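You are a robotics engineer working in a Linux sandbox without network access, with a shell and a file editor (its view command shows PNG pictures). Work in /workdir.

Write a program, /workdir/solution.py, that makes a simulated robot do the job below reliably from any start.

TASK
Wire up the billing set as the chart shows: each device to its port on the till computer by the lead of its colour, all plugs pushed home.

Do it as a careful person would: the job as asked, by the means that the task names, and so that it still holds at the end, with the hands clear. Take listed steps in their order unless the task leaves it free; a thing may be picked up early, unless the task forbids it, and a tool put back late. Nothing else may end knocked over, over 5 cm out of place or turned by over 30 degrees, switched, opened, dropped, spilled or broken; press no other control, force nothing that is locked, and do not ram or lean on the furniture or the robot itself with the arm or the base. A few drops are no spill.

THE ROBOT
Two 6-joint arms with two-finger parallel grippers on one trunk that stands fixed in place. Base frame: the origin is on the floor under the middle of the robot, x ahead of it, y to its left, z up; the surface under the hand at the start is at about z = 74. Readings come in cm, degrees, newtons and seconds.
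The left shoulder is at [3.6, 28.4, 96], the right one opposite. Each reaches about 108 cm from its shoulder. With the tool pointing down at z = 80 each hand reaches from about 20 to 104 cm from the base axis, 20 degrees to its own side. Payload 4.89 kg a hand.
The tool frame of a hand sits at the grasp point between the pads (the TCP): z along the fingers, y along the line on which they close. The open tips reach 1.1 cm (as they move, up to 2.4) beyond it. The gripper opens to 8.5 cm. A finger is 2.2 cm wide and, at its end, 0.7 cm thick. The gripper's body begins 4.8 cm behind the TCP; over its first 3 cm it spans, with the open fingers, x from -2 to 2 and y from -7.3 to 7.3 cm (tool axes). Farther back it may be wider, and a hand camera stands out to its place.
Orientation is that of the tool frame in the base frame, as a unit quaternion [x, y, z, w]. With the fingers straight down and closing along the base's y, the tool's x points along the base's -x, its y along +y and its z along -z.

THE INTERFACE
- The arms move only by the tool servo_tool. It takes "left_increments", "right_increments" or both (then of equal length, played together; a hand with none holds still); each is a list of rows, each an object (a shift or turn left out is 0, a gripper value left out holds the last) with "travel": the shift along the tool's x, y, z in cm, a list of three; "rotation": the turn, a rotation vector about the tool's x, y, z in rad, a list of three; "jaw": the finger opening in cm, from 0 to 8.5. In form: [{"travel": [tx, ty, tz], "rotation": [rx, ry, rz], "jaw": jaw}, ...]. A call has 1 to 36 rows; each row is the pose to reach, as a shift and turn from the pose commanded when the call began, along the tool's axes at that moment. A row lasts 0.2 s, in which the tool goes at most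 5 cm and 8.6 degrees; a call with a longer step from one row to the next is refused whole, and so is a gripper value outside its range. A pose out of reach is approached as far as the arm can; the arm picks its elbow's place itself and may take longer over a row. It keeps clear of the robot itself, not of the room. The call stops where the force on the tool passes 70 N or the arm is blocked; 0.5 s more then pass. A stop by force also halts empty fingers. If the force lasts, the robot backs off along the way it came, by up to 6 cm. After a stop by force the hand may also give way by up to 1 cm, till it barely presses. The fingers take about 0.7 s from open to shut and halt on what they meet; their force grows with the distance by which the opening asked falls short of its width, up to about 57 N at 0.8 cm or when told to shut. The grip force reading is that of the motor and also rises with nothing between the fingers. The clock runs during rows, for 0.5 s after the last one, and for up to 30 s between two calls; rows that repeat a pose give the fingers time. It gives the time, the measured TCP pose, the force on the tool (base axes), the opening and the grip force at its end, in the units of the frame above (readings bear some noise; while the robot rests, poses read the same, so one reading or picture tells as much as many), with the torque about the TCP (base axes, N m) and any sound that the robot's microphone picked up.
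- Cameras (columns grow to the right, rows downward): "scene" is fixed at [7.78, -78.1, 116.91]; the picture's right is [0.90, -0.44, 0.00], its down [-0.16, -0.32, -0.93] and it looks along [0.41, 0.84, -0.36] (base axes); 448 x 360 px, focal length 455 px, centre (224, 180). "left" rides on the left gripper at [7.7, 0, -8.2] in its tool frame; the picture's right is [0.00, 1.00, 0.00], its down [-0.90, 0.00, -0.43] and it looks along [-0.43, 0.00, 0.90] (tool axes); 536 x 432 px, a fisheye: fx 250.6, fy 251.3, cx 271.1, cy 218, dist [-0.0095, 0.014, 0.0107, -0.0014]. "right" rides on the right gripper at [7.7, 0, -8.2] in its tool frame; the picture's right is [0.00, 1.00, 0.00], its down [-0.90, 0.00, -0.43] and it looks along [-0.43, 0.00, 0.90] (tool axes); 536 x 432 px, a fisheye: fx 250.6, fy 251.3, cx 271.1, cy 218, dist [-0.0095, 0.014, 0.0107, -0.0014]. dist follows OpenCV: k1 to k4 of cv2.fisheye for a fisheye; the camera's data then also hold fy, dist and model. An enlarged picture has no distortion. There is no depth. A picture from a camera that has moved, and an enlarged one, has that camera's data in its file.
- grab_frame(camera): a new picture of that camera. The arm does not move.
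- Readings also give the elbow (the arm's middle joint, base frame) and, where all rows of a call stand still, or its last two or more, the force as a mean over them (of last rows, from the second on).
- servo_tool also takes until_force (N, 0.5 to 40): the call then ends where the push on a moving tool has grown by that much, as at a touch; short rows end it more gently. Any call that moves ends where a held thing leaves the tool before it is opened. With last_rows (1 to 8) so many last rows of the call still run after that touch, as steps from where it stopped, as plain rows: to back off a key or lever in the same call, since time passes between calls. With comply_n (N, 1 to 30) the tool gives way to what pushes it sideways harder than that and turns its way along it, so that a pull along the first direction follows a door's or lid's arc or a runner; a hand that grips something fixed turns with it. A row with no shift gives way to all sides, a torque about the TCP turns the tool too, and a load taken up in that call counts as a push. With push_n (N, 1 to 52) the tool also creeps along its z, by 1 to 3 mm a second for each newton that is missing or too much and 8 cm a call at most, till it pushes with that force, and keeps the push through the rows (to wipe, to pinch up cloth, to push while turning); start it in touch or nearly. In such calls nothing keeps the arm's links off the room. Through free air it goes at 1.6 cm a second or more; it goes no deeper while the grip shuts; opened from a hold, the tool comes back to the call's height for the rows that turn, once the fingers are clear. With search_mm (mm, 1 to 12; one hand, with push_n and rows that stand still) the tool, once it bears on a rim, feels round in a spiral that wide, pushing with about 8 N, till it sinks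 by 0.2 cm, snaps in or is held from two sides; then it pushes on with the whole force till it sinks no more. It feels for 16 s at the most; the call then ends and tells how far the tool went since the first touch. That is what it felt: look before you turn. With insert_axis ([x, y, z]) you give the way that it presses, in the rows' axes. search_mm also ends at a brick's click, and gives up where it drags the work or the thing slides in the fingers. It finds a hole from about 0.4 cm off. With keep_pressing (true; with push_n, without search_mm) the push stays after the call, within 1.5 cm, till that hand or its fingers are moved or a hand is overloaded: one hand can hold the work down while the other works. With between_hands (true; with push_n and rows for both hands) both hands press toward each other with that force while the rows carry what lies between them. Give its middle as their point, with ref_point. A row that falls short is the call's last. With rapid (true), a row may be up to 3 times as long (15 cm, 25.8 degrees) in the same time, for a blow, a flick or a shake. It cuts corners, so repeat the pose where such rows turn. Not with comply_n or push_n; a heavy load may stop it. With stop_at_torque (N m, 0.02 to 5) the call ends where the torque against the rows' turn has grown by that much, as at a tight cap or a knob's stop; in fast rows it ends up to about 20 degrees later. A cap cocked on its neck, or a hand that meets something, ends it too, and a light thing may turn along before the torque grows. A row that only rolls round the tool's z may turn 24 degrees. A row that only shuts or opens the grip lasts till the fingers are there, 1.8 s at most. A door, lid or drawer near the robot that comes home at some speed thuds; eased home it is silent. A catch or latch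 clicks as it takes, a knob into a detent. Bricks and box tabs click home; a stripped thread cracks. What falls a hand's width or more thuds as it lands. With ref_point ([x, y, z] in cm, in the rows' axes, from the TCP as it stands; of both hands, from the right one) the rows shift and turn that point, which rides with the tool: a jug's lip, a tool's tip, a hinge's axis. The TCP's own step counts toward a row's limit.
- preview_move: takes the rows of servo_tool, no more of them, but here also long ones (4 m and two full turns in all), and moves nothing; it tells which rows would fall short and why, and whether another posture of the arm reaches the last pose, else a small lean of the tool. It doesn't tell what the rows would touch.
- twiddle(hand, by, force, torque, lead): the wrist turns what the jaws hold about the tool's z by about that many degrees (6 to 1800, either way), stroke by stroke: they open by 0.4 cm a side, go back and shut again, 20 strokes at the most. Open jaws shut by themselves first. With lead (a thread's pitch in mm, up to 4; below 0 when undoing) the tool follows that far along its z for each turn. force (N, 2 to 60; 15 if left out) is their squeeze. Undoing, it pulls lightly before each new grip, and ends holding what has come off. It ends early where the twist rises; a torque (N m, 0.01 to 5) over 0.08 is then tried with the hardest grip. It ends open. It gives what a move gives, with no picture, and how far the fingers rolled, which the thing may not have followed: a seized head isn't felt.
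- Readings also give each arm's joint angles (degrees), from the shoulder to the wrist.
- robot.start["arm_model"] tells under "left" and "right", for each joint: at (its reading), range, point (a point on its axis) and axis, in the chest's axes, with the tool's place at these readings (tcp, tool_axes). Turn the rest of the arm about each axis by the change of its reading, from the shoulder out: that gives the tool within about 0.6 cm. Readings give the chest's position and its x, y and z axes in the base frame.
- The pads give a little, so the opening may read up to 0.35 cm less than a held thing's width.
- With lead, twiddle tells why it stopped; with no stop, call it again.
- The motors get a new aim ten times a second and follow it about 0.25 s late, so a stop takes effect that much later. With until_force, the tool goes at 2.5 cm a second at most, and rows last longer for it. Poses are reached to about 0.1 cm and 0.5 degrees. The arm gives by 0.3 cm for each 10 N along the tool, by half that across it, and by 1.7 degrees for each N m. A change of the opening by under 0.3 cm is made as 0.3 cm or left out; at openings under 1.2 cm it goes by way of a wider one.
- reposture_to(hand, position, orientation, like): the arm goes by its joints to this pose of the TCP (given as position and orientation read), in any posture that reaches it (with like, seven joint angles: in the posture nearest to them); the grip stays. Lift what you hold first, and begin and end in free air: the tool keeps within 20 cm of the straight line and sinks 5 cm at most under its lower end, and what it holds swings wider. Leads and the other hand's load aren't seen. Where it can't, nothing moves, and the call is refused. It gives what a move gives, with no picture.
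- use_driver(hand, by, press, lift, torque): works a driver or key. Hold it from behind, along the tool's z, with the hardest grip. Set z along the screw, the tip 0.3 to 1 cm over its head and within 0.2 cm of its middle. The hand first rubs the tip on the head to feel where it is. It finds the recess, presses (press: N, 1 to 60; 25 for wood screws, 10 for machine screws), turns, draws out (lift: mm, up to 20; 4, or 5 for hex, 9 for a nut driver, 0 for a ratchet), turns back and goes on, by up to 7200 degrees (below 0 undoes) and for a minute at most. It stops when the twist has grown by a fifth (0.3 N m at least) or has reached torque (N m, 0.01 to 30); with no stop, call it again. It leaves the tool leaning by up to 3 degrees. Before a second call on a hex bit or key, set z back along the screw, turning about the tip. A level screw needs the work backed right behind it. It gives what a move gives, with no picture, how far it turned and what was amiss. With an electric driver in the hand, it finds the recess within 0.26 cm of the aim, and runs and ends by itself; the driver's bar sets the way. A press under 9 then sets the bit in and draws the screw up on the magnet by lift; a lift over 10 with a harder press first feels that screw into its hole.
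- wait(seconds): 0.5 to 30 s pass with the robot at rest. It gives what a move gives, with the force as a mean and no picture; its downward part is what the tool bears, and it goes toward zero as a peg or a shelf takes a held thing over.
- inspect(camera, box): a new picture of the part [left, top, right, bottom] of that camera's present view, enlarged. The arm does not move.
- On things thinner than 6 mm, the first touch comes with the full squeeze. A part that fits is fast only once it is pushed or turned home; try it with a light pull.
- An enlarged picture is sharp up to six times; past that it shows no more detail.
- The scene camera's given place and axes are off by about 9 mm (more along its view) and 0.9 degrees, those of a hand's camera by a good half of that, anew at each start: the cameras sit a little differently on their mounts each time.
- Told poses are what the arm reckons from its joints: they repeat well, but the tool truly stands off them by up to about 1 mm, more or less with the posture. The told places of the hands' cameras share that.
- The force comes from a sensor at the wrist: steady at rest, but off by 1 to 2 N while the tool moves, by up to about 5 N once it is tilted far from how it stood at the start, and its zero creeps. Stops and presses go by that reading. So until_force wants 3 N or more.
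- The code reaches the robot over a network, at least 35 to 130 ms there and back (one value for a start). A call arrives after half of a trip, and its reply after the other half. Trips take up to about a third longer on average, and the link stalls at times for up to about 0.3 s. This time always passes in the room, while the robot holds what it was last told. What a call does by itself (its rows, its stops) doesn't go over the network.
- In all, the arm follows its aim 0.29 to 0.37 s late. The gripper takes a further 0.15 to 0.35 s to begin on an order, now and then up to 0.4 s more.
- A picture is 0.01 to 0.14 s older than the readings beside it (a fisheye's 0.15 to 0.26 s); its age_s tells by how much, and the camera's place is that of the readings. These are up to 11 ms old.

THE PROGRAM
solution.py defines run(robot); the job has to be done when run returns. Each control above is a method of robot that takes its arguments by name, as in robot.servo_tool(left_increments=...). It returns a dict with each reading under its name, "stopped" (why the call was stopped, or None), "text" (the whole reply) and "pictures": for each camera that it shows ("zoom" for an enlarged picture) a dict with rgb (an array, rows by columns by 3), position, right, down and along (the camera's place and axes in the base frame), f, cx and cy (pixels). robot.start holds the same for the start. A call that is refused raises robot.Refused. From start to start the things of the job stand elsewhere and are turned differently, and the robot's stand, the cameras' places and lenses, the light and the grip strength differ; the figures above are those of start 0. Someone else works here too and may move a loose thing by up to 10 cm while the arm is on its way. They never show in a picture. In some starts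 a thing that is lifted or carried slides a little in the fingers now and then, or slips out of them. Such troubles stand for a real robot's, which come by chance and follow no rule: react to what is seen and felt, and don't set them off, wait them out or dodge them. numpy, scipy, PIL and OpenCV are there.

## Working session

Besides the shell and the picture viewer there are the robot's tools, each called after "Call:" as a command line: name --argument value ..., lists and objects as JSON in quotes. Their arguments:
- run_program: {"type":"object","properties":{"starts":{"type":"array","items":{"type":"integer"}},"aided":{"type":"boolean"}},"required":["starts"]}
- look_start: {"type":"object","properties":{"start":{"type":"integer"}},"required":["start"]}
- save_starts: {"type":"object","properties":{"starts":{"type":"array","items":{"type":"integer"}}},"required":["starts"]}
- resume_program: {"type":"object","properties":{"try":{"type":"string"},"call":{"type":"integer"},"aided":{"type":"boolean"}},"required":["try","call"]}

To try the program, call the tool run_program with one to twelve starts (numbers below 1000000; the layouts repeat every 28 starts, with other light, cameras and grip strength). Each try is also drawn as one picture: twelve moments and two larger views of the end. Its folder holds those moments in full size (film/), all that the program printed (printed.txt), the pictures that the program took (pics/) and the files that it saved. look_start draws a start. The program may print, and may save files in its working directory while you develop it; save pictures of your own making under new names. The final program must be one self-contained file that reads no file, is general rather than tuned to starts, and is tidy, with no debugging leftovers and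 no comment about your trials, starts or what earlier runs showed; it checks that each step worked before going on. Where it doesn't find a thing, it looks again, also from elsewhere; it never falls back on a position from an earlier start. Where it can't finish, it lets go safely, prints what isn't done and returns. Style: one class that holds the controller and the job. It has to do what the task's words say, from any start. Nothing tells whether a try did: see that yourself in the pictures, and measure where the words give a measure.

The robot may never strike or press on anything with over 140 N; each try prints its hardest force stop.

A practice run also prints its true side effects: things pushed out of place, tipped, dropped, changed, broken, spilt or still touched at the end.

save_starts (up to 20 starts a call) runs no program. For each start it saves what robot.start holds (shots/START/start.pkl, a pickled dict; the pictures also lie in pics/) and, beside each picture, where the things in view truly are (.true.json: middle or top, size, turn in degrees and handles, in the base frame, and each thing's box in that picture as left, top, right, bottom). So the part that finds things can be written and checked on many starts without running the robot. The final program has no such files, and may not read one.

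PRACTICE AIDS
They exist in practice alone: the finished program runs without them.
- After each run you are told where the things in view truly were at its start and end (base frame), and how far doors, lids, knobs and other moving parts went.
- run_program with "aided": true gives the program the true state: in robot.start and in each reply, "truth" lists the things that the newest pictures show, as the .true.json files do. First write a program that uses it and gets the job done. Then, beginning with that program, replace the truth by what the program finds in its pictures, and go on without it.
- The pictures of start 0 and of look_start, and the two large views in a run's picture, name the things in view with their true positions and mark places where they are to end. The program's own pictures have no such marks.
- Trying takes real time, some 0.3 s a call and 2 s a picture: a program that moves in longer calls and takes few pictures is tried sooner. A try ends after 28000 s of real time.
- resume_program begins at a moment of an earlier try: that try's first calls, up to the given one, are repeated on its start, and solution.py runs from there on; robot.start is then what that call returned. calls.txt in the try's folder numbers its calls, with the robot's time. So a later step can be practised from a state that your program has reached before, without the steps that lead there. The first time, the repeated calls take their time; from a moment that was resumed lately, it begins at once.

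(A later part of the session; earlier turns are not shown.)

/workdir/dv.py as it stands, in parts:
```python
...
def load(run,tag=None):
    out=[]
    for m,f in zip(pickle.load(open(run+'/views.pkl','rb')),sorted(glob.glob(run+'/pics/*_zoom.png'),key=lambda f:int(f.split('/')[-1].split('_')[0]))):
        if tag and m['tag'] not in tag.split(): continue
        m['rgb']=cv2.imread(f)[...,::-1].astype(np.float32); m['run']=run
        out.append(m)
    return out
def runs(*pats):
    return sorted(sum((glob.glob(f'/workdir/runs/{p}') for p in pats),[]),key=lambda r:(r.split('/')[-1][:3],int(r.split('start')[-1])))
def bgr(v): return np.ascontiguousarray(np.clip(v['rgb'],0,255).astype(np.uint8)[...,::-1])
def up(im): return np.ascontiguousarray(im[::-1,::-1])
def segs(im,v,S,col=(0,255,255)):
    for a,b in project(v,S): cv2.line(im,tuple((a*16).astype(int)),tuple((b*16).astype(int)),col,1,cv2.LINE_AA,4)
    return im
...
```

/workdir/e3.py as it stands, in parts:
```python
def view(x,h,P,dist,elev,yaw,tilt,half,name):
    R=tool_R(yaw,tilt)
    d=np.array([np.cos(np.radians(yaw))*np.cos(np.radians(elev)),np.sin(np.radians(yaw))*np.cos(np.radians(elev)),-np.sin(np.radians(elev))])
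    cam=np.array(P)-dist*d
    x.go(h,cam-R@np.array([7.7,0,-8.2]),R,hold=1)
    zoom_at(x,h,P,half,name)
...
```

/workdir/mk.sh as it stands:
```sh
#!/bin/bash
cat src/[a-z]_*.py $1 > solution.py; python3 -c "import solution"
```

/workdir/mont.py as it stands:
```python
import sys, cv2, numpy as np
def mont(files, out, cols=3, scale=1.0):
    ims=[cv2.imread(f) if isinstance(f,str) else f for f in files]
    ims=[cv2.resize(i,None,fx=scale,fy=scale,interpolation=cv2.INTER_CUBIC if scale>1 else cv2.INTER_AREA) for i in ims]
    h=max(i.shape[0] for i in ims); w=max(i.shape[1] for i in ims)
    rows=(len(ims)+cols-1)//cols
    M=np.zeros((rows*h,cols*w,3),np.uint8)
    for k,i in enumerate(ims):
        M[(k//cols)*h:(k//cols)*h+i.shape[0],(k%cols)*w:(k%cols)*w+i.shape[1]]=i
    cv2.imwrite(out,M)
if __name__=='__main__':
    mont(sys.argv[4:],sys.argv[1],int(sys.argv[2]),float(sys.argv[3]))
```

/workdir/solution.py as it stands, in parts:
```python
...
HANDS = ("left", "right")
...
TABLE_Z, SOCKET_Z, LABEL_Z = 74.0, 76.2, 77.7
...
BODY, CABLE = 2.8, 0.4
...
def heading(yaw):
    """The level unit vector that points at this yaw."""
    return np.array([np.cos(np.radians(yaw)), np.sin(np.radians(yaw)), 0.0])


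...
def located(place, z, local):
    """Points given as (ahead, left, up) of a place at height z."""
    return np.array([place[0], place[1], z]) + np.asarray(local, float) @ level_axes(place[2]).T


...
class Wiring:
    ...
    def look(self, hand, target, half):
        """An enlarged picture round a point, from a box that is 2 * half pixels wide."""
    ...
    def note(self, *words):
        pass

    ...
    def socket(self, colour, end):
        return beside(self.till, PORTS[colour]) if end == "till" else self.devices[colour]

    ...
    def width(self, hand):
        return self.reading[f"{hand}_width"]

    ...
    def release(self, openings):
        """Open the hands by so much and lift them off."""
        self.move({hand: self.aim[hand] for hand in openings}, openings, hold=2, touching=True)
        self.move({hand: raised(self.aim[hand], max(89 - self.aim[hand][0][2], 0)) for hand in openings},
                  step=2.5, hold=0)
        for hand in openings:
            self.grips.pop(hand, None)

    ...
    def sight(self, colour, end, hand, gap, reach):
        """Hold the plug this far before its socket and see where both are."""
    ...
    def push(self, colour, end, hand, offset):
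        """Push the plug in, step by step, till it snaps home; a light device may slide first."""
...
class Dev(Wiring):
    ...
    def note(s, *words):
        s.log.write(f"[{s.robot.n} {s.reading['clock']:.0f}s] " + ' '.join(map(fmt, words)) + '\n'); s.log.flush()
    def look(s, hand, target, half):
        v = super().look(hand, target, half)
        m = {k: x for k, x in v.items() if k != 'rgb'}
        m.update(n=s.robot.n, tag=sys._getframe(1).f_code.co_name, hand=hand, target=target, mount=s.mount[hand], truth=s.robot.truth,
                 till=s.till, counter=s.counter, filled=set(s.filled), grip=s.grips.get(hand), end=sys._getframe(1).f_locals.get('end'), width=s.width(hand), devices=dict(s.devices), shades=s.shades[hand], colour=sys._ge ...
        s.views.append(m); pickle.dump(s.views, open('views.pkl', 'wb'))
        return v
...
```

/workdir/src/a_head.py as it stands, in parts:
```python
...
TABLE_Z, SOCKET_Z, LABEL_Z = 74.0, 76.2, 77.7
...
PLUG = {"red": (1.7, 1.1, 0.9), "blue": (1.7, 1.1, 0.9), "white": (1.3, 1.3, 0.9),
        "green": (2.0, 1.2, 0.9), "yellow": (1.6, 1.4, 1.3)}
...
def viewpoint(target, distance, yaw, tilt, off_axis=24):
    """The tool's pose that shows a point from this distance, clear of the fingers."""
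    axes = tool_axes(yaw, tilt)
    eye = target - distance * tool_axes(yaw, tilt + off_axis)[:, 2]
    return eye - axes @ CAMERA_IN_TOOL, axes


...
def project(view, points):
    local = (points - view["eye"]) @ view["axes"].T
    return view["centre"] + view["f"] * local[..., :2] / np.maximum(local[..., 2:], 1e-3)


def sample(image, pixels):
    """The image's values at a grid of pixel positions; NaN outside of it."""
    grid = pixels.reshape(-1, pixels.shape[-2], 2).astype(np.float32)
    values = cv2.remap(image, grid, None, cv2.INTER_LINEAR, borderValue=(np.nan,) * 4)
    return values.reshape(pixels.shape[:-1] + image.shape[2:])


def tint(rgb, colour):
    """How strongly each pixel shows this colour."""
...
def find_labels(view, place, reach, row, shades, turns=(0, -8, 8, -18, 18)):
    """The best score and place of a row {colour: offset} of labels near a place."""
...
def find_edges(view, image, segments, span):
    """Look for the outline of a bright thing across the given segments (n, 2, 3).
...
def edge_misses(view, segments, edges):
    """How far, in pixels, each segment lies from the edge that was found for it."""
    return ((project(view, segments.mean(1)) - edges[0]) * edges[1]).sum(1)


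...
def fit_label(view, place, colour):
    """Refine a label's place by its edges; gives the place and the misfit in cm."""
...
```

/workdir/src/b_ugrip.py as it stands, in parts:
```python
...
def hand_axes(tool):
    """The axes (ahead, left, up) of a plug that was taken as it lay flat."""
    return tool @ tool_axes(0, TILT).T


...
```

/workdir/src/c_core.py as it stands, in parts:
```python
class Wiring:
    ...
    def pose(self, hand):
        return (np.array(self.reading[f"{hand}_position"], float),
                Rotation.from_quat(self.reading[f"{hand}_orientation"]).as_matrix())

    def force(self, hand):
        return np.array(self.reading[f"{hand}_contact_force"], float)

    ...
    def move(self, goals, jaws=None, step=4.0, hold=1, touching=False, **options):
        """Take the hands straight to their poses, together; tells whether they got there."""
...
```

View /workdir/start0/pics/000_scene.png

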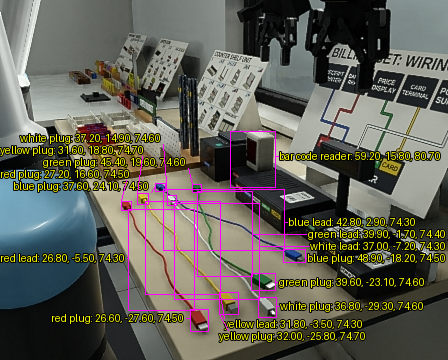

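View /workdir/runs/013_start0/film.png

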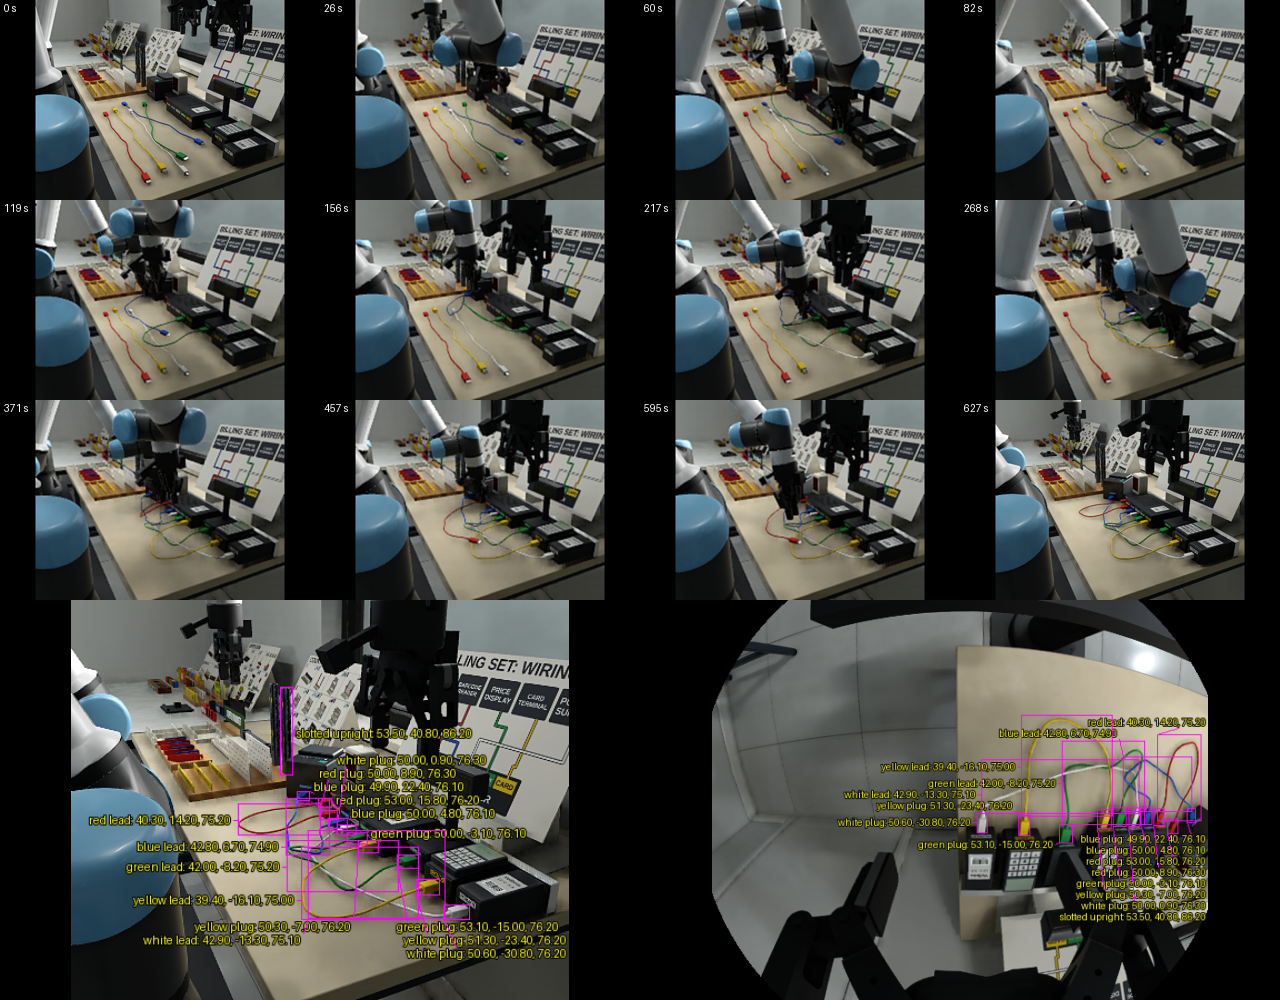

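```bash
cd /workdir && cat runs/013_start0/printed.txt | head -30; python3 - <<'E'
exec(open('dv.py').read())
V=load('runs/013_start0')
for v in V:
    if v['truth'] is None: continue
    T=v['truth']
    if isinstance(T,dict): T=T.get('things',T)
    break
print(type(T)); print(json.dumps(T)[:1500])
E
python3 - <<'E'
import json
for s in range(28):
    T=json.load(open(f'/workdir/shots/{s}/pics/000_scene.true.json'))['things']
    d={t['name']:t for t in T}
    if s==0: print([ (t['name'],{k:v for k,v in t.items() if k!='name'}) for t in T if 'plug' not in t['name'] and 'lead' not in t['name']])
E
```

```text
<class 'list'>
[{"name": "blue lead", "centre": [42.8, 2.9, 74.3], "corners": [[37.7, 22.0, 74.5], [48.4, -16.2, 74.5], [48.4, -16.2, 74.5], [37.7, 22.0, 74.5]], "top_z": 74.5}, {"name": "blue plug", "centre": [37.6, 24.1, 74.5], "size": [1.7, 1.1, 4.6], "yaw": 5.0, "tilt": 90, "foot_top_z": [74.0, 75.1]}, {"name": "blue plug", "centre": [48.9, -18.2, 74.5], "size": [1.7, 1.1, 4.6], "yaw": -166.0, "tilt": 90, "foot_top_z": [74.0, 75.1]}, {"name": "red lead", "centre": [26.8, -5.5, 74.3], "corners": [[27.2, 14.5, 74.5], [26.6, -25.5, 74.5], [26.6, -25.5, 74.5], [27.2, 14.5, 74.5]], "top_z": 74.5}, {"name": "red plug", "centre": [27.2, 16.6, 74.5], "size": [1.7, 1.1, 4.6], "yaw": -1.0, "tilt": 90, "foot_top_z": [74.0, 75.1]}, {"name": "red plug", "centre": [26.6, -27.6, 74.5], "size": [1.7, 1.1, 4.6], "yaw": 179.0, "tilt": 90, "foot_top_z": [74.0, 75.1]}, {"name": "green lead", "centre": [39.9, -1.7, 74.4], "corners": [[39.0, -21.1, 74.6], [39.0, -21.1, 74.6], [44.8, 17.6, 74.6], [44.8, 17.6, 74.6]], "top_z": 74.6}, {"name": "green plug", "centre": [45.4, 19.6, 74.6], "size": [2.0, 1.2, 4.6], "yaw": -15.0, "tilt": 90, "foot_top_z": [74.0, 75.2]}, {"name": "green plug",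 "centre": [39.6, -23.1, 74.6], "size": [2.0, 1.2, 4.6], "yaw": -164.0, "tilt": 90, "foot_top_z": [74.0, 75.2]}, {"name": "yellow lead", "centre": [31.8, -3.5, 74.3], "corners": [[31.6, 16.5, 74.7], [32.0, -23.5, 74.7], [32.0, -23.5, 74.7], [31.6, 16.5, 74.7]], "top_z": 74.7}, {"name": "yellow plug", "centre": [31.6, 18.8, 74.7]
[('bar code reader', {'centre': [59.2, 15.8, 80.7], 'size': [7.0, 9.5, 13.5], 'yaw': -90.0, 'tilt': 0, 'foot_top_z': [74.0, 87.5], 'box': [230, 131, 275, 187]})]
```

```bash
cd /workdir && python3 - <<'E'
exec(open('dv.py').read())
V=load('runs/013_start0','sight')
sel=[v for v in V if v['n'] in (39,41,59,96,127,156,177,209,227,261,336,414)]
print([(v['n'],v['colour'],v['end'],v['rgb'].shape) for v in sel])
mont([up(bgr(v)) for v in sel],'view/a.png',4,0.62)
for r in runs('012*'):
    W=pickle.load(open(r+'/views.pkl','rb')); v=W[-1]
    t=v['till']; print(r[-7:], t, {k[0]:np.round(d-[t[0],t[1],0],1).tolist() for k,d in v['devices'].items()})
E
```

```text
[(39, 'green', 'device', (536, 536, 3)), (41, 'green', 'device', (536, 536, 3)), (59, 'green', 'till', (536, 536, 3)), (96, 'blue', 'device', (536, 536, 3)), (127, 'blue', 'till', (536, 536, 3)), (156, 'white', 'device', (536, 536, 3)), (177, 'white', 'till', (536, 536, 3)), (209, 'yellow', 'device', (536, 536, 3)), (227, 'yellow', 'till', (536, 536, 3)), (261, 'red', 'device', (536, 536, 3)), (336, 'red', 'device', (536, 536, 3))]
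_start2 [56.49  5.34 -0.18] {'r': [2.9, 15.5, -1.0], 'b': [-0.1, 26.5, 0.5], 'w': [0.4, -31.7, -0.5], 'g': [3.0, -15.2, -0.1], 'y': [0.9, -23.7, 0.1]}
_start3 [51.5  -4.68 -0.05] {'r': [3.0, 15.5, -1.0], 'b': [-2.6, 26.6, -2.5], 'w': [0.4, -32.5, 2.0], 'g': [3.0, -15.2, 0.2], 'y': [1.0, -23.6, 0.1]}
_start4 [56.48  5.14 -0.08] {'r': [2.8, 15.6, 0.7], 'b': [-0.7, 26.6, 1.2], 'w': [-1.4, -31.4, 1.5], 'g': [3.0, -15.1, -0.2], 'y': [1.0, -23.6, -0.3]}
_start5 [51.52 -9.84 -0.08] {'r': [2.8, 15.6, 0.4], 'b': [-2.0, 26.3, 4.1], 'w': [-2.7, -31.2, -4.3], 'g': [3.0, -15.2, 1.4], 'y': [1.0, -23.7, -0.3]}
_start8 [56.4  -4.78  0.1 ] {'r': [3.0, 15.5, -0.2], 'b': [-0.0, 26.5, 0.2], 'w': [-0.7, -31.6, 1.5], 'g': [3.0, -15.1, 0.1], 'y': [1.0, -23.6, 0.5]}
start10 [51.49 10.26 -0.02] {'r': [3.0, 15.5, -0.2], 'b': [-3.5, 26.9, -2.8], 'w': [0.5, -31.6, 0.5], 'g': [2.9, -15.1, 0.0], 'y': [1.0, -23.6, 0.2]}
start11 [61.37 10.27 -0.07] {'r': [1.0, 16.0, -0.2], 'b': [-2.6, 27.0, -3.1], 'w': [-1.5, -32.0, -0.8], 'g': [2.9, -15.2, 0.3], 'y': [-3.9, -24.0, 0.3]}
start13 [61.47  5.1   0.04] {'r': [2.7, 15.6, -1.7], 'b': [-1.0, 26.6, 5.4], 'w': [0.5, -31.6, -0.1], 'g': [2.9, -15.1, 1.7], 'y': [-0.4, -24.1, 2.0]}
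start15 [61.84 -5.15 -0.28] {'r': [2.5, 16.0, 0.5], 'b': [-1.4, 26.4, -1.3], 'w': [-1.4, -31.8, 2.3], 'g': [2.7, -15.4, -1.4], 'y': [0.8, -23.7, 0.7]}
start19 [ 51.4 -10.    0. ] {}
start22 [61.32 -4.82  0.12] {'r': [3.1, 15.6, -0.9], 'b': [-3.7, 26.4, -1.8], 'w': [0.4, -31.6, 1.2], 'g': [2.9, -15.1, -0.5], 'y': [0.9, -23.6, -0.1]}
start24 [55.6 10.4  0. ] {'r': [3.8, 15.4, -0.7], 'b': [0.8, 26.4, 0.1]}
```

View /workdir/view/a.png

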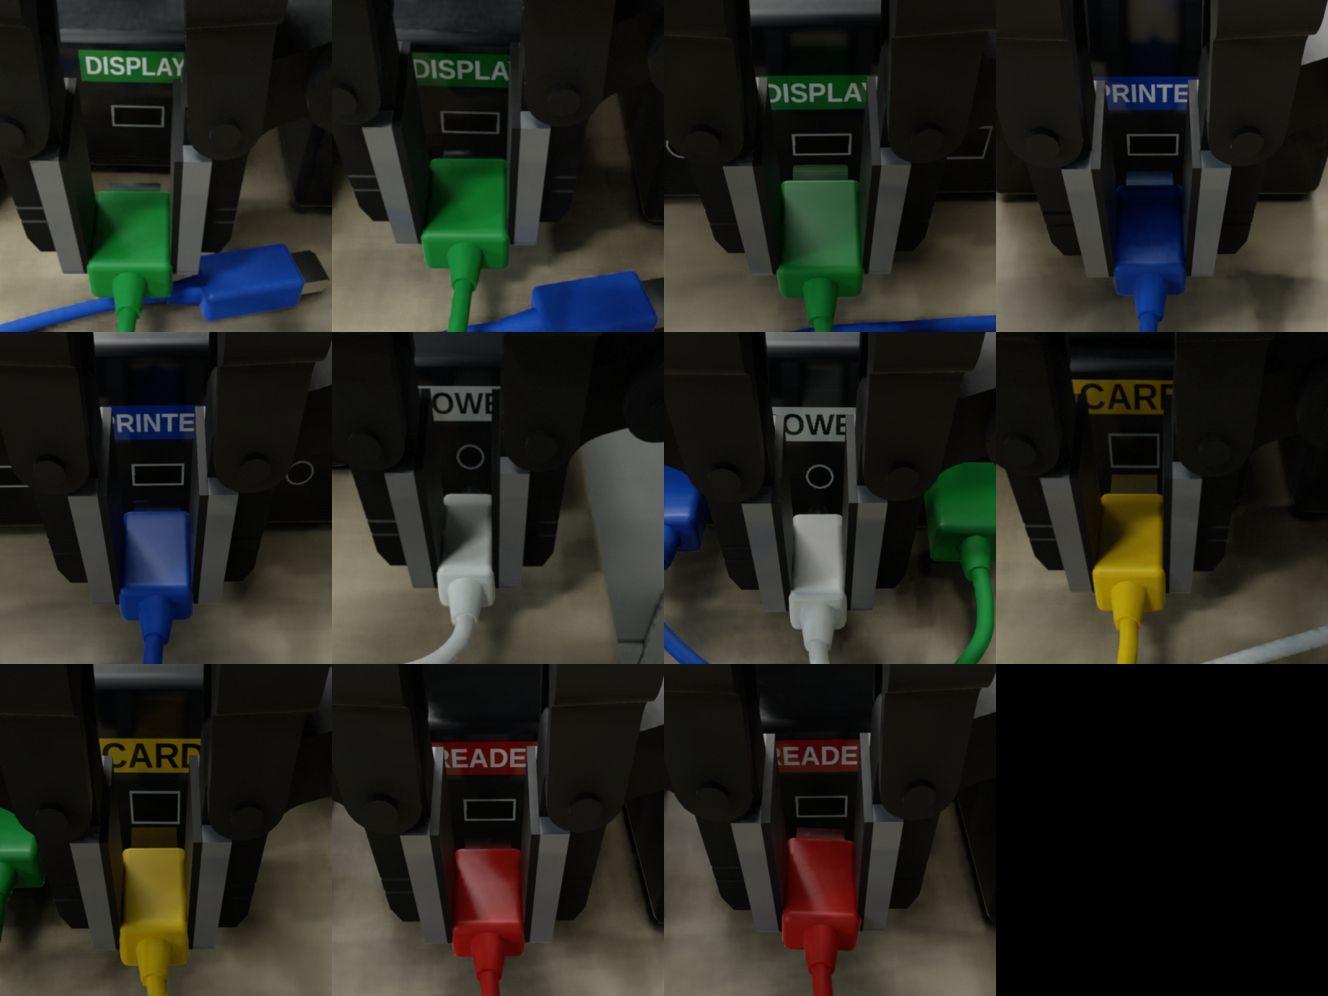

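```bash
cd /workdir && ls runs/013_start0/pics | sed 's/[0-9]*_//' | sort | uniq -c; sed -n '255,262p' runs/013_start0/calls.txt | cut -c1-200
cat > res.py <<'E'
"""res.py RUN CALL BODY.py : build solution.py that resumes RUN at CALL with the state of the first view after it"""
import sys,pickle,base64,subprocess
run,call,body=sys.argv[1],int(sys.argv[2]),sys.argv[3]
V=pickle.load(open(f'runs/{run}/views.pkl','rb'))
v=next(v for v in V if v['n']>call)
st=dict(till=v['till'],counter=v['counter'],filled=v['filled'],devices=v['devices'],
  mount={h:[w for w in V if w['hand']==h][-1]['mount'] for h in('left','right')},
  shades={h:[w for w in V if w['hand']==h][-1]['shades'] for h in('left','right')},
  grips={v['hand']:v['grip']} if v['grip'] is not None else {})
if 'state' in v: st.update(v['state'])
def plain(x):
    import numpy as np
    if isinstance(x,np.ndarray): return f'np.array({x.tolist()})'
    if isinstance(x,dict): return '{'+','.join(f'{k!r}:{plain(y)}' for k,y in x.items())+'}'
    if isinstance(x,np.floating): return repr(float(x))
    return repr(x)
open('/tmp/extra.py','w').write(f'''
STATE={plain(st)}
def resumed(robot):
    start=dict(robot.start); start['pictures']={{h:robot.grab_frame(camera=h)['pictures'][h] for h in HANDS}}
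    class R:
        def __getattr__(s,n): return getattr(robot,n)
    r=R(); r.start=start
    w=Dev(r); w.__dict__.update(STATE); return w
'''+open(body).read())
subprocess.run(['./mk.sh','/tmp/extra.py'])
E
cat > x1.py <<'E'
ROLL=8
_pp=plugging_pose
def plugging_pose(socket,grip,gap):
    p,a=_pp(socket,grip,gap)
    c=located(socket,SOCKET_Z,[0,0,0]); R=Rotation.from_rotvec(heading(socket[2])*np.radians(ROLL)).as_matrix()
    return c+R@(p-c),R@a
def run(robot):
    w=resumed(robot)
    w.note('axes z',plugging_pose(w.devices['red'],w.grips['left'],0)[1][:,2])
    for gap,reach in((4.4,1.5),(2.2,.5)): w.sight('red','device','left',gap,reach)
    ok=w.push('red','device','left',(0,0))
    w.note(w.reading['left_wrist_torque'],w.width('left'))
    w.look('left',located(w.devices['red'],SOCKET_Z,[-1.2,0,.3]),70)
    w.note([t for t in w.robot.truth if t['name']=='red plug'])
    if ok:
        w.release({'left':2.7}); w.look('left',located(w.devices['red'],SOCKET_Z,[-1.2,0,.3]),70)
        w.note([t for t in w.robot.truth if t['name']=='red plug'])
E
python3 res.py 013_start0 257 x1.py
```

```text
      1 left.json
      1 left.png
      1 right.json
      1 right.png
      1 scene.json
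      1 scene.png
    103 zoom.json
    103 zoom.png
255 307.7 s servo_tool
256 309.4 s servo_tool
257 312.6 s servo_tool
258 314.6 s servo_tool
259 314.7 s inspect
260 316.0 s servo_tool
261 316.1 s inspect
262 317.4 s servo_tool
```

Call:
resume_program --try "013_start0" --call 257 --aided true

```text
start 0: the program ran to its end; ended at 337 s after 24 calls; force stops 0; side effects: bw red lead a is still touched; bw red lead b is still touched; picture: runs/014_start0/film.png
truly, at the start (base frame, cm): blue lead middle [42.8, 2.9, 74.3]; blue plug middle [37.6, 24.1, 74.5], turned 5.0 degrees; blue plug middle [48.9, -18.2, 74.5], turned -166.0 degrees; red lead middle [26.8, -5.5, 74.3]; red plug middle [27.2, 16.6, 74.5], turned -1.0 degrees; red plug middle [26.6, -27.6, 74.5], turned 179.0 degrees; green lead middle [39.9, -1.7, 74.4]; green plug middle [45.4, 19.6, 74.6], turned -15.0 degrees; green plug middle [39.6, -23.1, 74.6], turned -164.0 degrees; yellow lead middle [31.8, -3.5, 74.3]; yellow plug middle [31.6, 18.8, 74.7], turned 1.0 degrees; yellow plug middle [32.0, -25.8, 74.7], turned -179.0 degrees; white lead middle [37.0, -7.2, 74.3]; white plug middle [37.2, 14.9, 74.6], turned -1.0 degrees; white plug middle [36.8, -29.3, 74.6], turned 179.0 degrees; bar code reader middle [59.2, 15.8, 80.7], turned -90.0 degrees
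truly, at the end (base frame, cm): blue lead middle [43.2, 9.9, 75.2]; blue plug middle [49.8, 26.1, 76.2], turned -83.0 degrees; blue plug middle [50.0, 4.9, 76.2], turned -88.0 degrees; red lead middle [38.4, 2.5, 79.1]; red plug middle [49.9, 15.9, 76.4], turned -91.0 degrees; red plug middle [43.4, -11.3, 86.8], turned -90.0 degrees; green lead middle [42.1, -8.2, 75.2]; green plug middle [50.1, -3.1, 76.1], turned -89.0 degrees; green plug middle [53.1, -15.0, 76.2], turned -88.0 degrees; yellow lead middle [39.4, -16.1, 75.0]; yellow plug middle [50.3, -7.0, 76.2], turned -90.0 degrees; yellow plug middle [51.3, -23.4, 76.2], turned -90.0 degrees; white lead middle [43.0, -13.2, 75.1]; white plug middle [50.0, 0.9, 76.2], turned -89.0 degrees; white plug middle [50.6, -30.8, 76.2], turned -93.0 degrees; bar code reader middle [59.0, 15.8, 80.7], turned -90.0 degrees
```

```bash
cd /workdir && cut -c1-420 runs/014_start0/log.txt; python3 - <<'E'
exec(open('dv.py').read())
V=load('runs/014_start0')
ims=[up(bgr(v)) for v in V]+[cv2.resize(cv2.imread(sorted(glob.glob('runs/014_start0/film/*'))[k])[60:330,130:400],(536,536)) for k in(-3,)]
mont(ims,'view/a.png',4,0.62)
E
```

```text
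[0 313s] axes z [ 0.16  0.14 -0.98]
[2 315s] rim red device 0.99 [ 0.01 -0.01  0.  ]
[4 316s] rim red device 0.99 [-0.04  0.01  0.  ]
[20 334s] push red device False [0.05 0.03 0.03] -0.93:-0 -0.64:4 -0.50:14 -0.49:20 -0.47:26 -0.46:33 -0.43:39 -0.40:45 -0.32:47 -0.15:48 0.03:49 0.24:48 0.59:44 0.76:48 0.77:53 [-52.5   3.5   4.6] [ 0.77  0.04 -0.19]
[21 336s] (0.04 0.08 0.01) 1.73
[22 336s] ({name:red plug centre:(49.90 15.90 76.40) size:(1.70 1.10 4.60) yaw:-91.00 tilt:94 foot_top_z:(75.60 77.20)} {name:red plug centre:(43.40 -11.30 86.80) size:(1.70 1.10 4.60) yaw:-90.00 tilt:90 foot_top_z:(86.20 87.30)})
```

View /workdir/view/a.png

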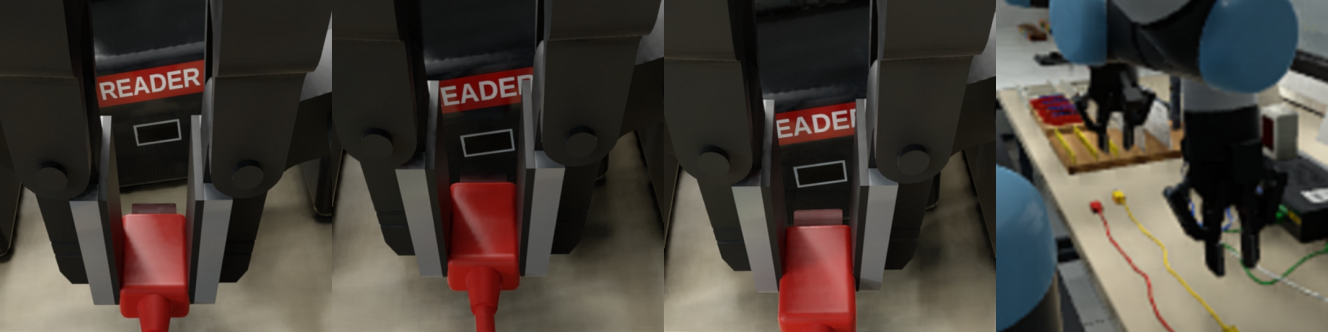

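```bash
cd /workdir && sed -n '100,108p' runs/013_start0/calls.txt; cat > x1.py <<'E'
def run(robot):
    w=resumed(robot); h='left'
    def st(tag):
        v=w.look(h,located(w.devices['blue'],SOCKET_Z,[-1.2,0,.3]),70)
        w.note(tag,w.pose(h)[0],w.force(h),w.reading['left_wrist_torque'],w.width(h),[(t['centre'],t['yaw'],t['tilt']) for t in w.robot.truth if t['name']=='blue plug'][:1])
    st('start')
    p,a=w.aim[h]
    for k in range(1,5):
        w.move({h:(p+(0,.5*k,0),a)},step=.25,touching=True); st(k)
    w.release({h:2.7})
    tg=located(w.devices['blue'],LABEL_Z,[0,2,0])
    w.move({h:viewpoint(tg,22,0,10)},{h:8.5},hold=2); v=w.look(h,tg,100)
    s,pl=find_labels(v,w.devices['blue'],(4,4),{'blue':0},w.shades[h]); w.note(s,fit_label(v,pl,'blue'),w.devices['blue']); st('end')
E
python3 res.py 013_start0 104 x1.py
```

```text
100 121.3 s servo_tool
101 122.4 s servo_tool
102 123.4 s servo_tool
103 124.5 s servo_tool
104 125.7 s servo_tool
105 125.8 s inspect
106 127.5 s servo_tool
107 129.1 s servo_tool
108 130.3 s servo_tool
```

Call:
resume_program --try "013_start0" --call 104 --aided true

```text
start 0: the program ran to its end; ended at 137 s after 16 calls; force stops 0; side effects: none; picture: runs/015_start0/film.png
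truly, at the start (base frame, cm): blue lead middle [42.8, 2.9, 74.3]; blue plug middle [37.6, 24.1, 74.5], turned 5.0 degrees; blue plug middle [48.9, -18.2, 74.5], turned -166.0 degrees; red lead middle [26.8, -5.5, 74.3]; red plug middle [27.2, 16.6, 74.5], turned -1.0 degrees; red plug middle [26.6, -27.6, 74.5], turned 179.0 degrees; green lead middle [39.9, -1.7, 74.4]; green plug middle [45.4, 19.6, 74.6], turned -15.0 degrees; green plug middle [39.6, -23.1, 74.6], turned -164.0 degrees; yellow lead middle [31.8, -3.5, 74.3]; yellow plug middle [31.6, 18.8, 74.7], turned 1.0 degrees; yellow plug middle [32.0, -25.8, 74.7], turned -179.0 degrees; white lead middle [37.0, -7.2, 74.3]; white plug middle [37.2, 14.9, 74.6], turned -1.0 degrees; white plug middle [36.8, -29.3, 74.6], turned 179.0 degrees; bar code reader middle [59.2, 15.8, 80.7], turned -90.0 degrees
truly, at the end (base frame, cm): blue lead middle [39.3, 13.6, 74.6]; blue plug middle [49.9, 28.6, 76.1], turned -90.0 degrees; blue plug middle [41.3, -7.3, 74.5], turned -161.0 degrees; red lead middle [26.8, -5.5, 74.3]; red plug middle [27.2, 16.6, 74.5], turned -1.0 degrees; red plug middle [26.6, -27.6, 74.5], turned 179.0 degrees; green lead middle [40.3, -10.4, 75.3]; green plug middle [50.1, -3.7, 76.1], turned -91.0 degrees; green plug middle [53.1, -14.9, 76.3], turned -89.0 degrees; yellow lead middle [31.8, -3.5, 74.3]; yellow plug middle [31.6, 18.8, 74.7], turned 1.0 degrees; yellow plug middle [32.0, -25.8, 74.7], turned -179.0 degrees; white lead middle [37.0, -7.2, 74.3]; white plug middle [37.7, 14.9, 74.6], turned -4.0 degrees; white plug middle [36.8, -29.3, 74.6], turned 179.0 degrees; slotted upright middle [53.5, 40.8, 86.2], turned -90.0 degrees
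```

```bash
cd /workdir && cut -c1-300 runs/015_start0/log.txt
```

```text
[1 126s] start [49.51 26.77 78.33] [-0.4 -0.6 -3.4] (0.10 0.15 -0.03) 1.67 (((50.10 26.80 76.10) -89.00 94))
[3 127s] 1 [49.43 27.05 78.36] [-3.4 -6.6 -2.2] (0.03 0.30 -0.23) 1.67 (((50.00 27.00 76.10) -90.00 94))
[5 128s] 2 [49.34 27.63 78.35] [-4.3 -4.5 -1.2] (0.06 0.33 -0.30) 1.67 (((49.80 27.60 76.10) -90.00 94))
[7 130s] 3 [49.33 28.13 78.34] [-4.6 -6.2 -1.7] (0.08 0.19 -0.33) 1.73 (((49.90 28.10 76.10) -90.00 94))
[9 131s] 4 [49.34 28.66 78.34] [-5.2 -4.6 -0.6] (-0.01 0.22 -0.35) 1.73 (((49.90 28.60 76.10) -90.00 94))
[13 137s] 0.96 ([51.33 28.65 -2.41] 0.00) [51.5  26.84  0.64]
[14 137s] end [48.14 28.84 89.22] [1.2 0.1 0. ] (-0.01 0.17 0.01) 8.48 (((49.90 28.60 76.10) -90.00 94))
```

```bash
cd /workdir && cat > src/b_vhold.py <<'E'


def plug_outline(colour, grow=0.0):
    """Segments on the outline of a plug's body as it is seen from behind and above."""
    w, t, a = PLUG[colour][0] / 2 + grow, PLUG[colour][1] / 2 - 0.12, BODY / 2 - 0.12
    corner = 0.085 + grow / np.sqrt(2)
    left = [((a + corner, 0, t + corner), (a + corner, w - grow - 0.2, t + corner)),
            ((a - 0.2, w, t), (0.3, w, t)), ((0.3, w, t), (-0.6, w, t)),
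            ((-a + 0.3, w, t), (-a, w, t)), ((-a, w, t - 0.1), (-a, w, 0.15 - t)),
            ((-a - corner, w - grow - 0.1, -t - corner), (-a - corner, 0.42, -t - corner))]
    return np.concatenate([left, np.array(left)[:, ::-1] * (1, -1, 1)])


def held_points(view, grips, local):
    """Where points of a plug are for each of the grips (n, 4)."""
    position, tool = view["tool"]
    pitched = Rotation.from_euler("y", -grips[:, 3:], degrees=True).as_matrix()
    points = np.einsum("nij,...j->n...i", pitched, local)
    return position + (points + grips[:, :3].reshape(-1, *[1] * (local.ndim - 1), 3)) @ hand_axes(tool).T


def fit_grip(view, grip, colour):
    """See how the plug sits in the fingers; gives the grip and the misfit in cm."""
    image = np.sqrt(np.maximum(tint(view["rgb"], colour), 0))
    ray = held_points(view, grip[None], np.zeros(3))[0] - view["eye"]
    scale = np.linalg.norm(ray) / view["f"]
    ray = ray @ hand_axes(view["tool"][1]) * (1, 0, 1) / np.linalg.norm(ray)
    ways = np.array([[-ray[2], 0, ray[0], 0], [*ray, 0], [0, 1, 0, 0], [0, 0, 0, 1]])
    steps = np.array(list(itertools.product(np.arange(-1, 1.01, 0.05), np.arange(-0.9, 1, 0.3),
                                            (-0.1, 0, 0.1), np.arange(-24, 25, 6))))
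    trials = grip + steps @ ways
    soft = cv2.GaussianBlur(image, (0, 0), 0.04 / scale)
    inner, outer = (sample(soft, project(view, held_points(view, trials, plug_outline(colour, grow).mean(1))))
                    for grow in (-0.08, 0.08))
    weights = np.tile([3, 1, 1, 1, 1, 3], 2)
    found = trials[(np.nan_to_num(inner - outer) @ weights - abs(steps) @ (2, 2, 0, 0.05)).argmax()]
    outline = plug_outline(colour)
    for slack in (0.16, 0.1):
        edges = find_edges(view, image, held_points(view, found[None], outline)[0], slack / scale)
        fit = least_squares(lambda trial: np.r_[
            edge_misses(view, held_points(view, trial[None], outline)[0], edges) * scale,
            (trial - grip) * (0.02, 0.02, 0.02, 0.001)], found, loss="soft_l1", f_scale=0.02)
        found = fit.x
    return found, np.mean(abs(fit.fun[:len(outline)]))
E
cat > t3.py <<'E'
exec(open('dv.py').read())
def true_grip(v):
    p,a=v['tool']; P=[t for t in v['truth'] if t['name']==v['colour']+' plug']
    t=min(P,key=lambda t:np.linalg.norm(np.array(t['centre'])-p))
    H=hand_axes(a); return np.r_[(t['centre']-p)@H, (t['tilt']-90)]
if __name__=='__main__':
  ims=[]
  for r in runs(*sys.argv[1:]):
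    for v in load(r,'sight')[::2]:
        t=time.time(); g,m=fit_grip(v,v['grip'],v['colour']); dt=time.time()-t
        tg=true_grip(v)
        print(v['n'],v['hand'][0],v['colour'][0],'fit-nom',g-v['grip'],'true-nom',tg-v['grip'],f'{m:.3f} {dt:.2f}s')
        ims.append(up(segs(bgr(v),v,held_points(v,g[None],plug_outline(v['colour']))[0]))[230:,130:400])
  mont(ims[:15],'view/a.png',5,1)
E
python3 t3.py '013*'
```

```text
39 r g fit-nom [ 0.09 -0.05 -0.25  1.46] true-nom [-0.03 -0.08  0.02  0.  ] 0.027 0.06s
57 l g fit-nom [ 0.2   0.04 -0.37  9.35] true-nom [-0.05 -0.04 -0.13  9.  ] 0.028 0.05s
94 l b fit-nom [-0.13  0.01  0.23 21.57] true-nom [-0.05  0.02 -0.07  4.  ] 0.035 0.05s
125 l b fit-nom [ 0.07  0.05  0.02 12.3 ] true-nom [-0.03 -0.01  0.01  0.  ] 0.030 0.05s
154 r w fit-nom [ 0.29  0.   -0.52  8.41] true-nom [-0.07 -0.08 -0.07  3.  ] 0.030 0.05s
175 l w fit-nom [ 0.06  0.01 -0.12 -0.47] true-nom [-0.09 -0.01  0.01  0.  ] 0.031 0.05s
207 r y fit-nom [ 0.03 -0.01 -0.24  1.57] true-nom [ 0.13 -0.07  0.02  0.  ] 0.028 0.04s
225 l y fit-nom [ 0.09 -0.01 -0.16  0.94] true-nom [0.05 0.02 0.05 0.  ] 0.036 0.04s
259 l r fit-nom [ 0.21  0.05 -0.22  1.21] true-nom [-0.09 -0.01  0.01  0.  ] 0.024 0.05s
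274 l r fit-nom [ 0.23  0.05 -0.21  1.2 ] true-nom [-0.08  0.02 -0.01  0.  ] 0.024 0.04s
289 l r fit-nom [ 0.3   0.01 -0.32  2.21] true-nom [-0.08  0.03  0.05  0.  ] 0.023 0.05s
303 l r fit-nom [-0.11  0.01  0.04 -0.87] true-nom [-0.15  0.01  0.07  1.  ] 0.035 0.04s
334 l r fit-nom [-0.25  0.02  0.48 -3.27] true-nom [-0.22 -0.    0.41 -1.  ] 0.041 0.04s
349 l r fit-nom [-0.28  0.02  0.5  -3.27] true-nom [-0.27 -0.02  0.47 -1.  ] 0.040 0.04s
364 l r fit-nom [-0.25  0.03  0.44 -3.17] true-nom [-0.26 -0.01  0.42 -1.  ] 0.038 0.05s
379 l r fit-nom [-0.26 -0.02  0.47 -3.15] true-nom [-0.25 -0.05  0.45 -1.  ] 0.037 0.04s
410 l r fit-nom [-0.36  0.    0.62 -0.1 ] true-nom [-0.31 -0.05  0.51  3.  ] 0.032 0.04s
427 l r fit-nom [-0.4   0.04  0.58  1.21] true-nom [-0.44  0.06  0.58  5.  ] 0.025 0.05s
444 l r fit-nom [-0.43  0.06  0.57  2.52] true-nom [-0.49 -0.01  0.55  5.  ] 0.024 0.04s
460 l r fit-nom [-0.44  0.04  0.58  2.83] true-nom [-0.44 -0.    0.54  6.  ] 0.023 0.04s
493 l r fit-nom [ 0.34  0.07 -0.27  1.89] true-nom [-0.   -0.03  0.04  0.  ] 0.022 0.05s
520 l r fit-nom [-0.14 -0.    0.24 -4.84] true-nom [-0.24 -0.05  0.29 -3.  ] 0.034 0.05s
```

View /workdir/view/a.png

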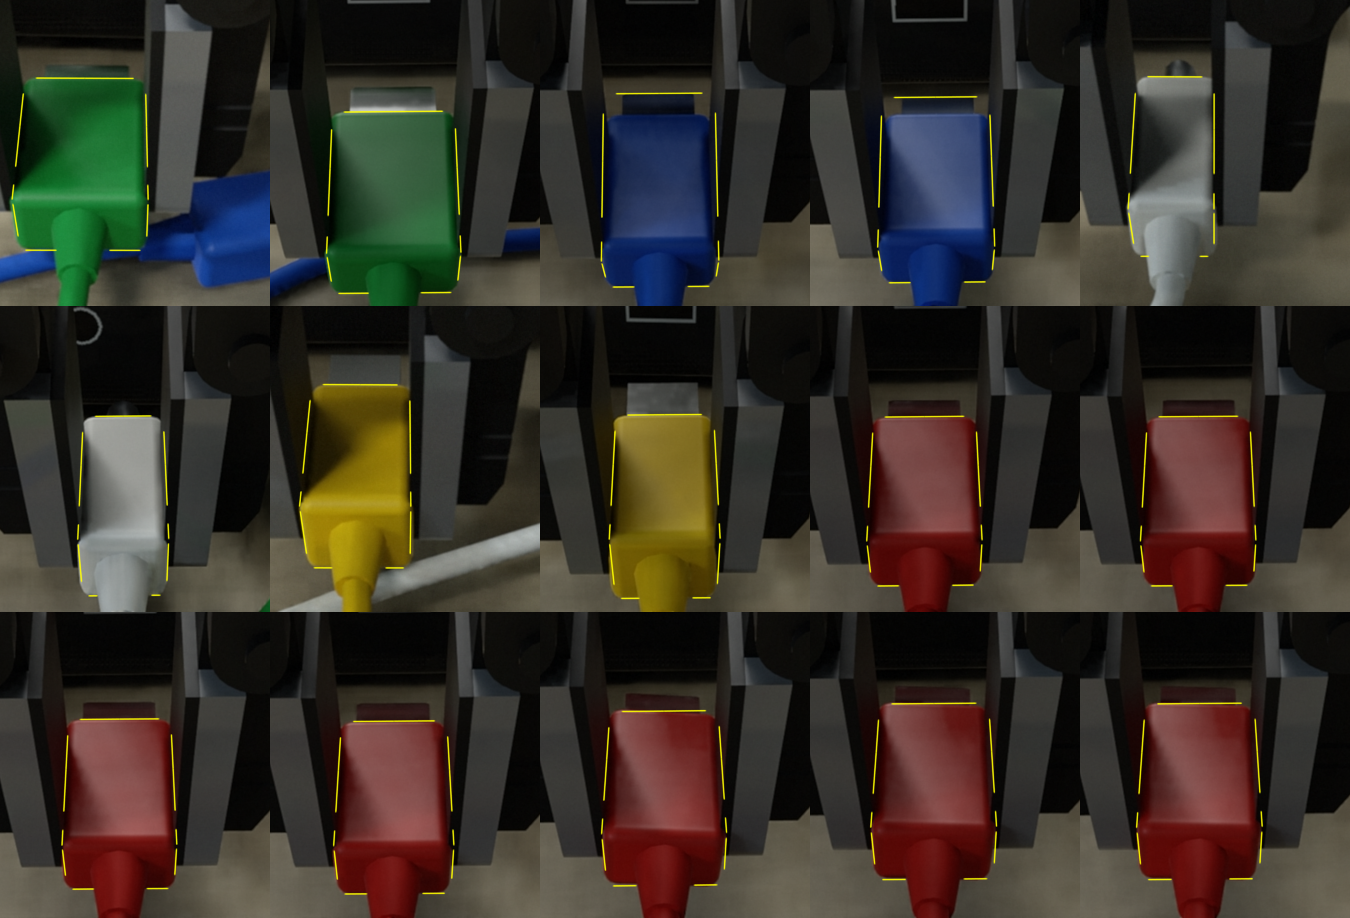

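```bash
cd /workdir && cat > t4.py <<'E'
exec(open('t3.py').read().split("if __name__")[0])
V=[v for r in runs(*sys.argv[1:]) for v in load(r,'sight') if v['n'] in (39,41,57,59,94,96,125,127,154,156,175,177,207,209,225,227,259,261,334,427,493,520)]
def meas(v,kind):
    t=np.maximum(tint(v['rgb'],v['colour']),0); b=v['rgb'].max(-1)
    if kind=='lin': return t
    if kind=='sqrt': return np.sqrt(t)
    if v['colour']=='white': return np.log(t+10)
    if kind=='mix': return t/np.sqrt(b+10)
    if kind=='pur': return t/(b+25)
for kind in('lin','mix','pur'):
  print(kind); R=[]
  for v in V:
    tg=true_grip(v); tg[1]=0
    g0=fit_grip(v,v['grip'],v['colour'])[0]; tg[1]=g0[1]
    o=plug_outline(v['colour']); S=held_points(v,tg[None],o)[0]
    sc=np.linalg.norm(S.mean(1)-v['eye'],axis=1)/v['f']
    e=find_edges(v,meas(v,kind).astype(np.float32),S,.14/sc.mean()); m=-edge_misses(v,S,e)*sc
    r=np.r_[(m[0]+m[6])/2,(m[5]+m[11])/2,m[1:5]+m[7:11]]; R.append(r)
    if kind=='mix': print(v['n'],v['colour'][0],v['width'],r,f'len {r[0]+r[1]:.2f}')
  R=np.array(R)[:18]; print(' mean',R.mean(0),'sd',np.round(R.std(0)*100,1),'len',(R[:,0]+R[:,1]).mean().round(3),(R[:,0]+R[:,1]).std().round(3))
E
python3 t4.py '013*'
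```

```text
lin
 mean [-0.04 -0.01 -0.11 -0.14 -0.12 -0.03] sd [ 7.4  6.6  5.8 10.8  4.6  2.3] len -0.045 0.064
mix
39 g 2.0 [-0.14  0.09 -0.1  -0.19 -0.18 -0.01] len -0.05
41 g 2.0 [-0.08  0.04 -0.19 -0.19 -0.14 -0.02] len -0.04
57 g 2.0 [-0.05 -0.05 -0.13 -0.19 -0.08 -0.04] len -0.09
59 g 2.0 [ 0.01 -0.07 -0.17 -0.19 -0.09 -0.06] len -0.06
94 b 1.73 [ 0.02 -0.09  0.07  0.04 -0.09 -0.04] len -0.07
96 b 1.73 [-0.03 -0.07 -0.02  0.14 -0.1  -0.04] len -0.10
125 b 1.73 [-0.05 -0.03 -0.11  0.04 -0.1  -0.03] len -0.07
127 b 1.73 [-0.   -0.06 -0.14  0.06 -0.09 -0.03] len -0.06
154 w 1.28 [-0.11  0.07 -0.1   0.12 -0.07  0.02] len -0.04
156 w 1.28 [-0.13  0.11 -0.1   0.12 -0.06  0.05] len -0.02
175 w 1.28 [-0.01 -0.04 -0.05  0.12 -0.09  0.  ] len -0.05
177 w 1.28 [ 0.01 -0.06  0.2   0.11 -0.09  0.  ] len -0.05
207 y 1.6 [ 0.14  0.01 -0.11  0.09 -0.03  0.11] len 0.15
209 y 1.6 [-0.04  0.07 -0.11 -0.17 -0.03  0.05] len 0.03
225 y 1.6 [-0.14  0.1  -0.08 -0.07 -0.04 -0.02] len -0.04
227 y 1.6 [-0.11  0.06  0.1  -0.08 -0.06 -0.03] len -0.05
259 r 1.73 [ 0.04 -0.08 -0.11  0.16 -0.1  -0.05] len -0.05
261 r 1.73 [-0.02 -0.03 -0.11  0.05 -0.09 -0.05] len -0.05
334 r 1.76 [ 0.01 -0.05 -0.11  0.03 -0.01 -0.01] len -0.05
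427 r 1.67 [-0.01 -0.06  0.07  0.   -0.01 -0.04] len -0.07
493 r 1.67 [ 0.01 -0.06 -0.1   0.05 -0.1  -0.07] len -0.05
520 r 1.67 [ 0.01 -0.08  0.03  0.02 -0.06 -0.04] len -0.07
 mean [-0.04 -0.   -0.07 -0.   -0.08 -0.01] sd [ 7.   6.8  9.6 13.   3.5  4.2] len -0.04 0.054
pur
 mean [-0.03  0.   -0.02  0.02 -0.06 -0.  ] sd [ 7.   7.  11.5 12.1  2.7  5.1] len -0.032 0.067
```

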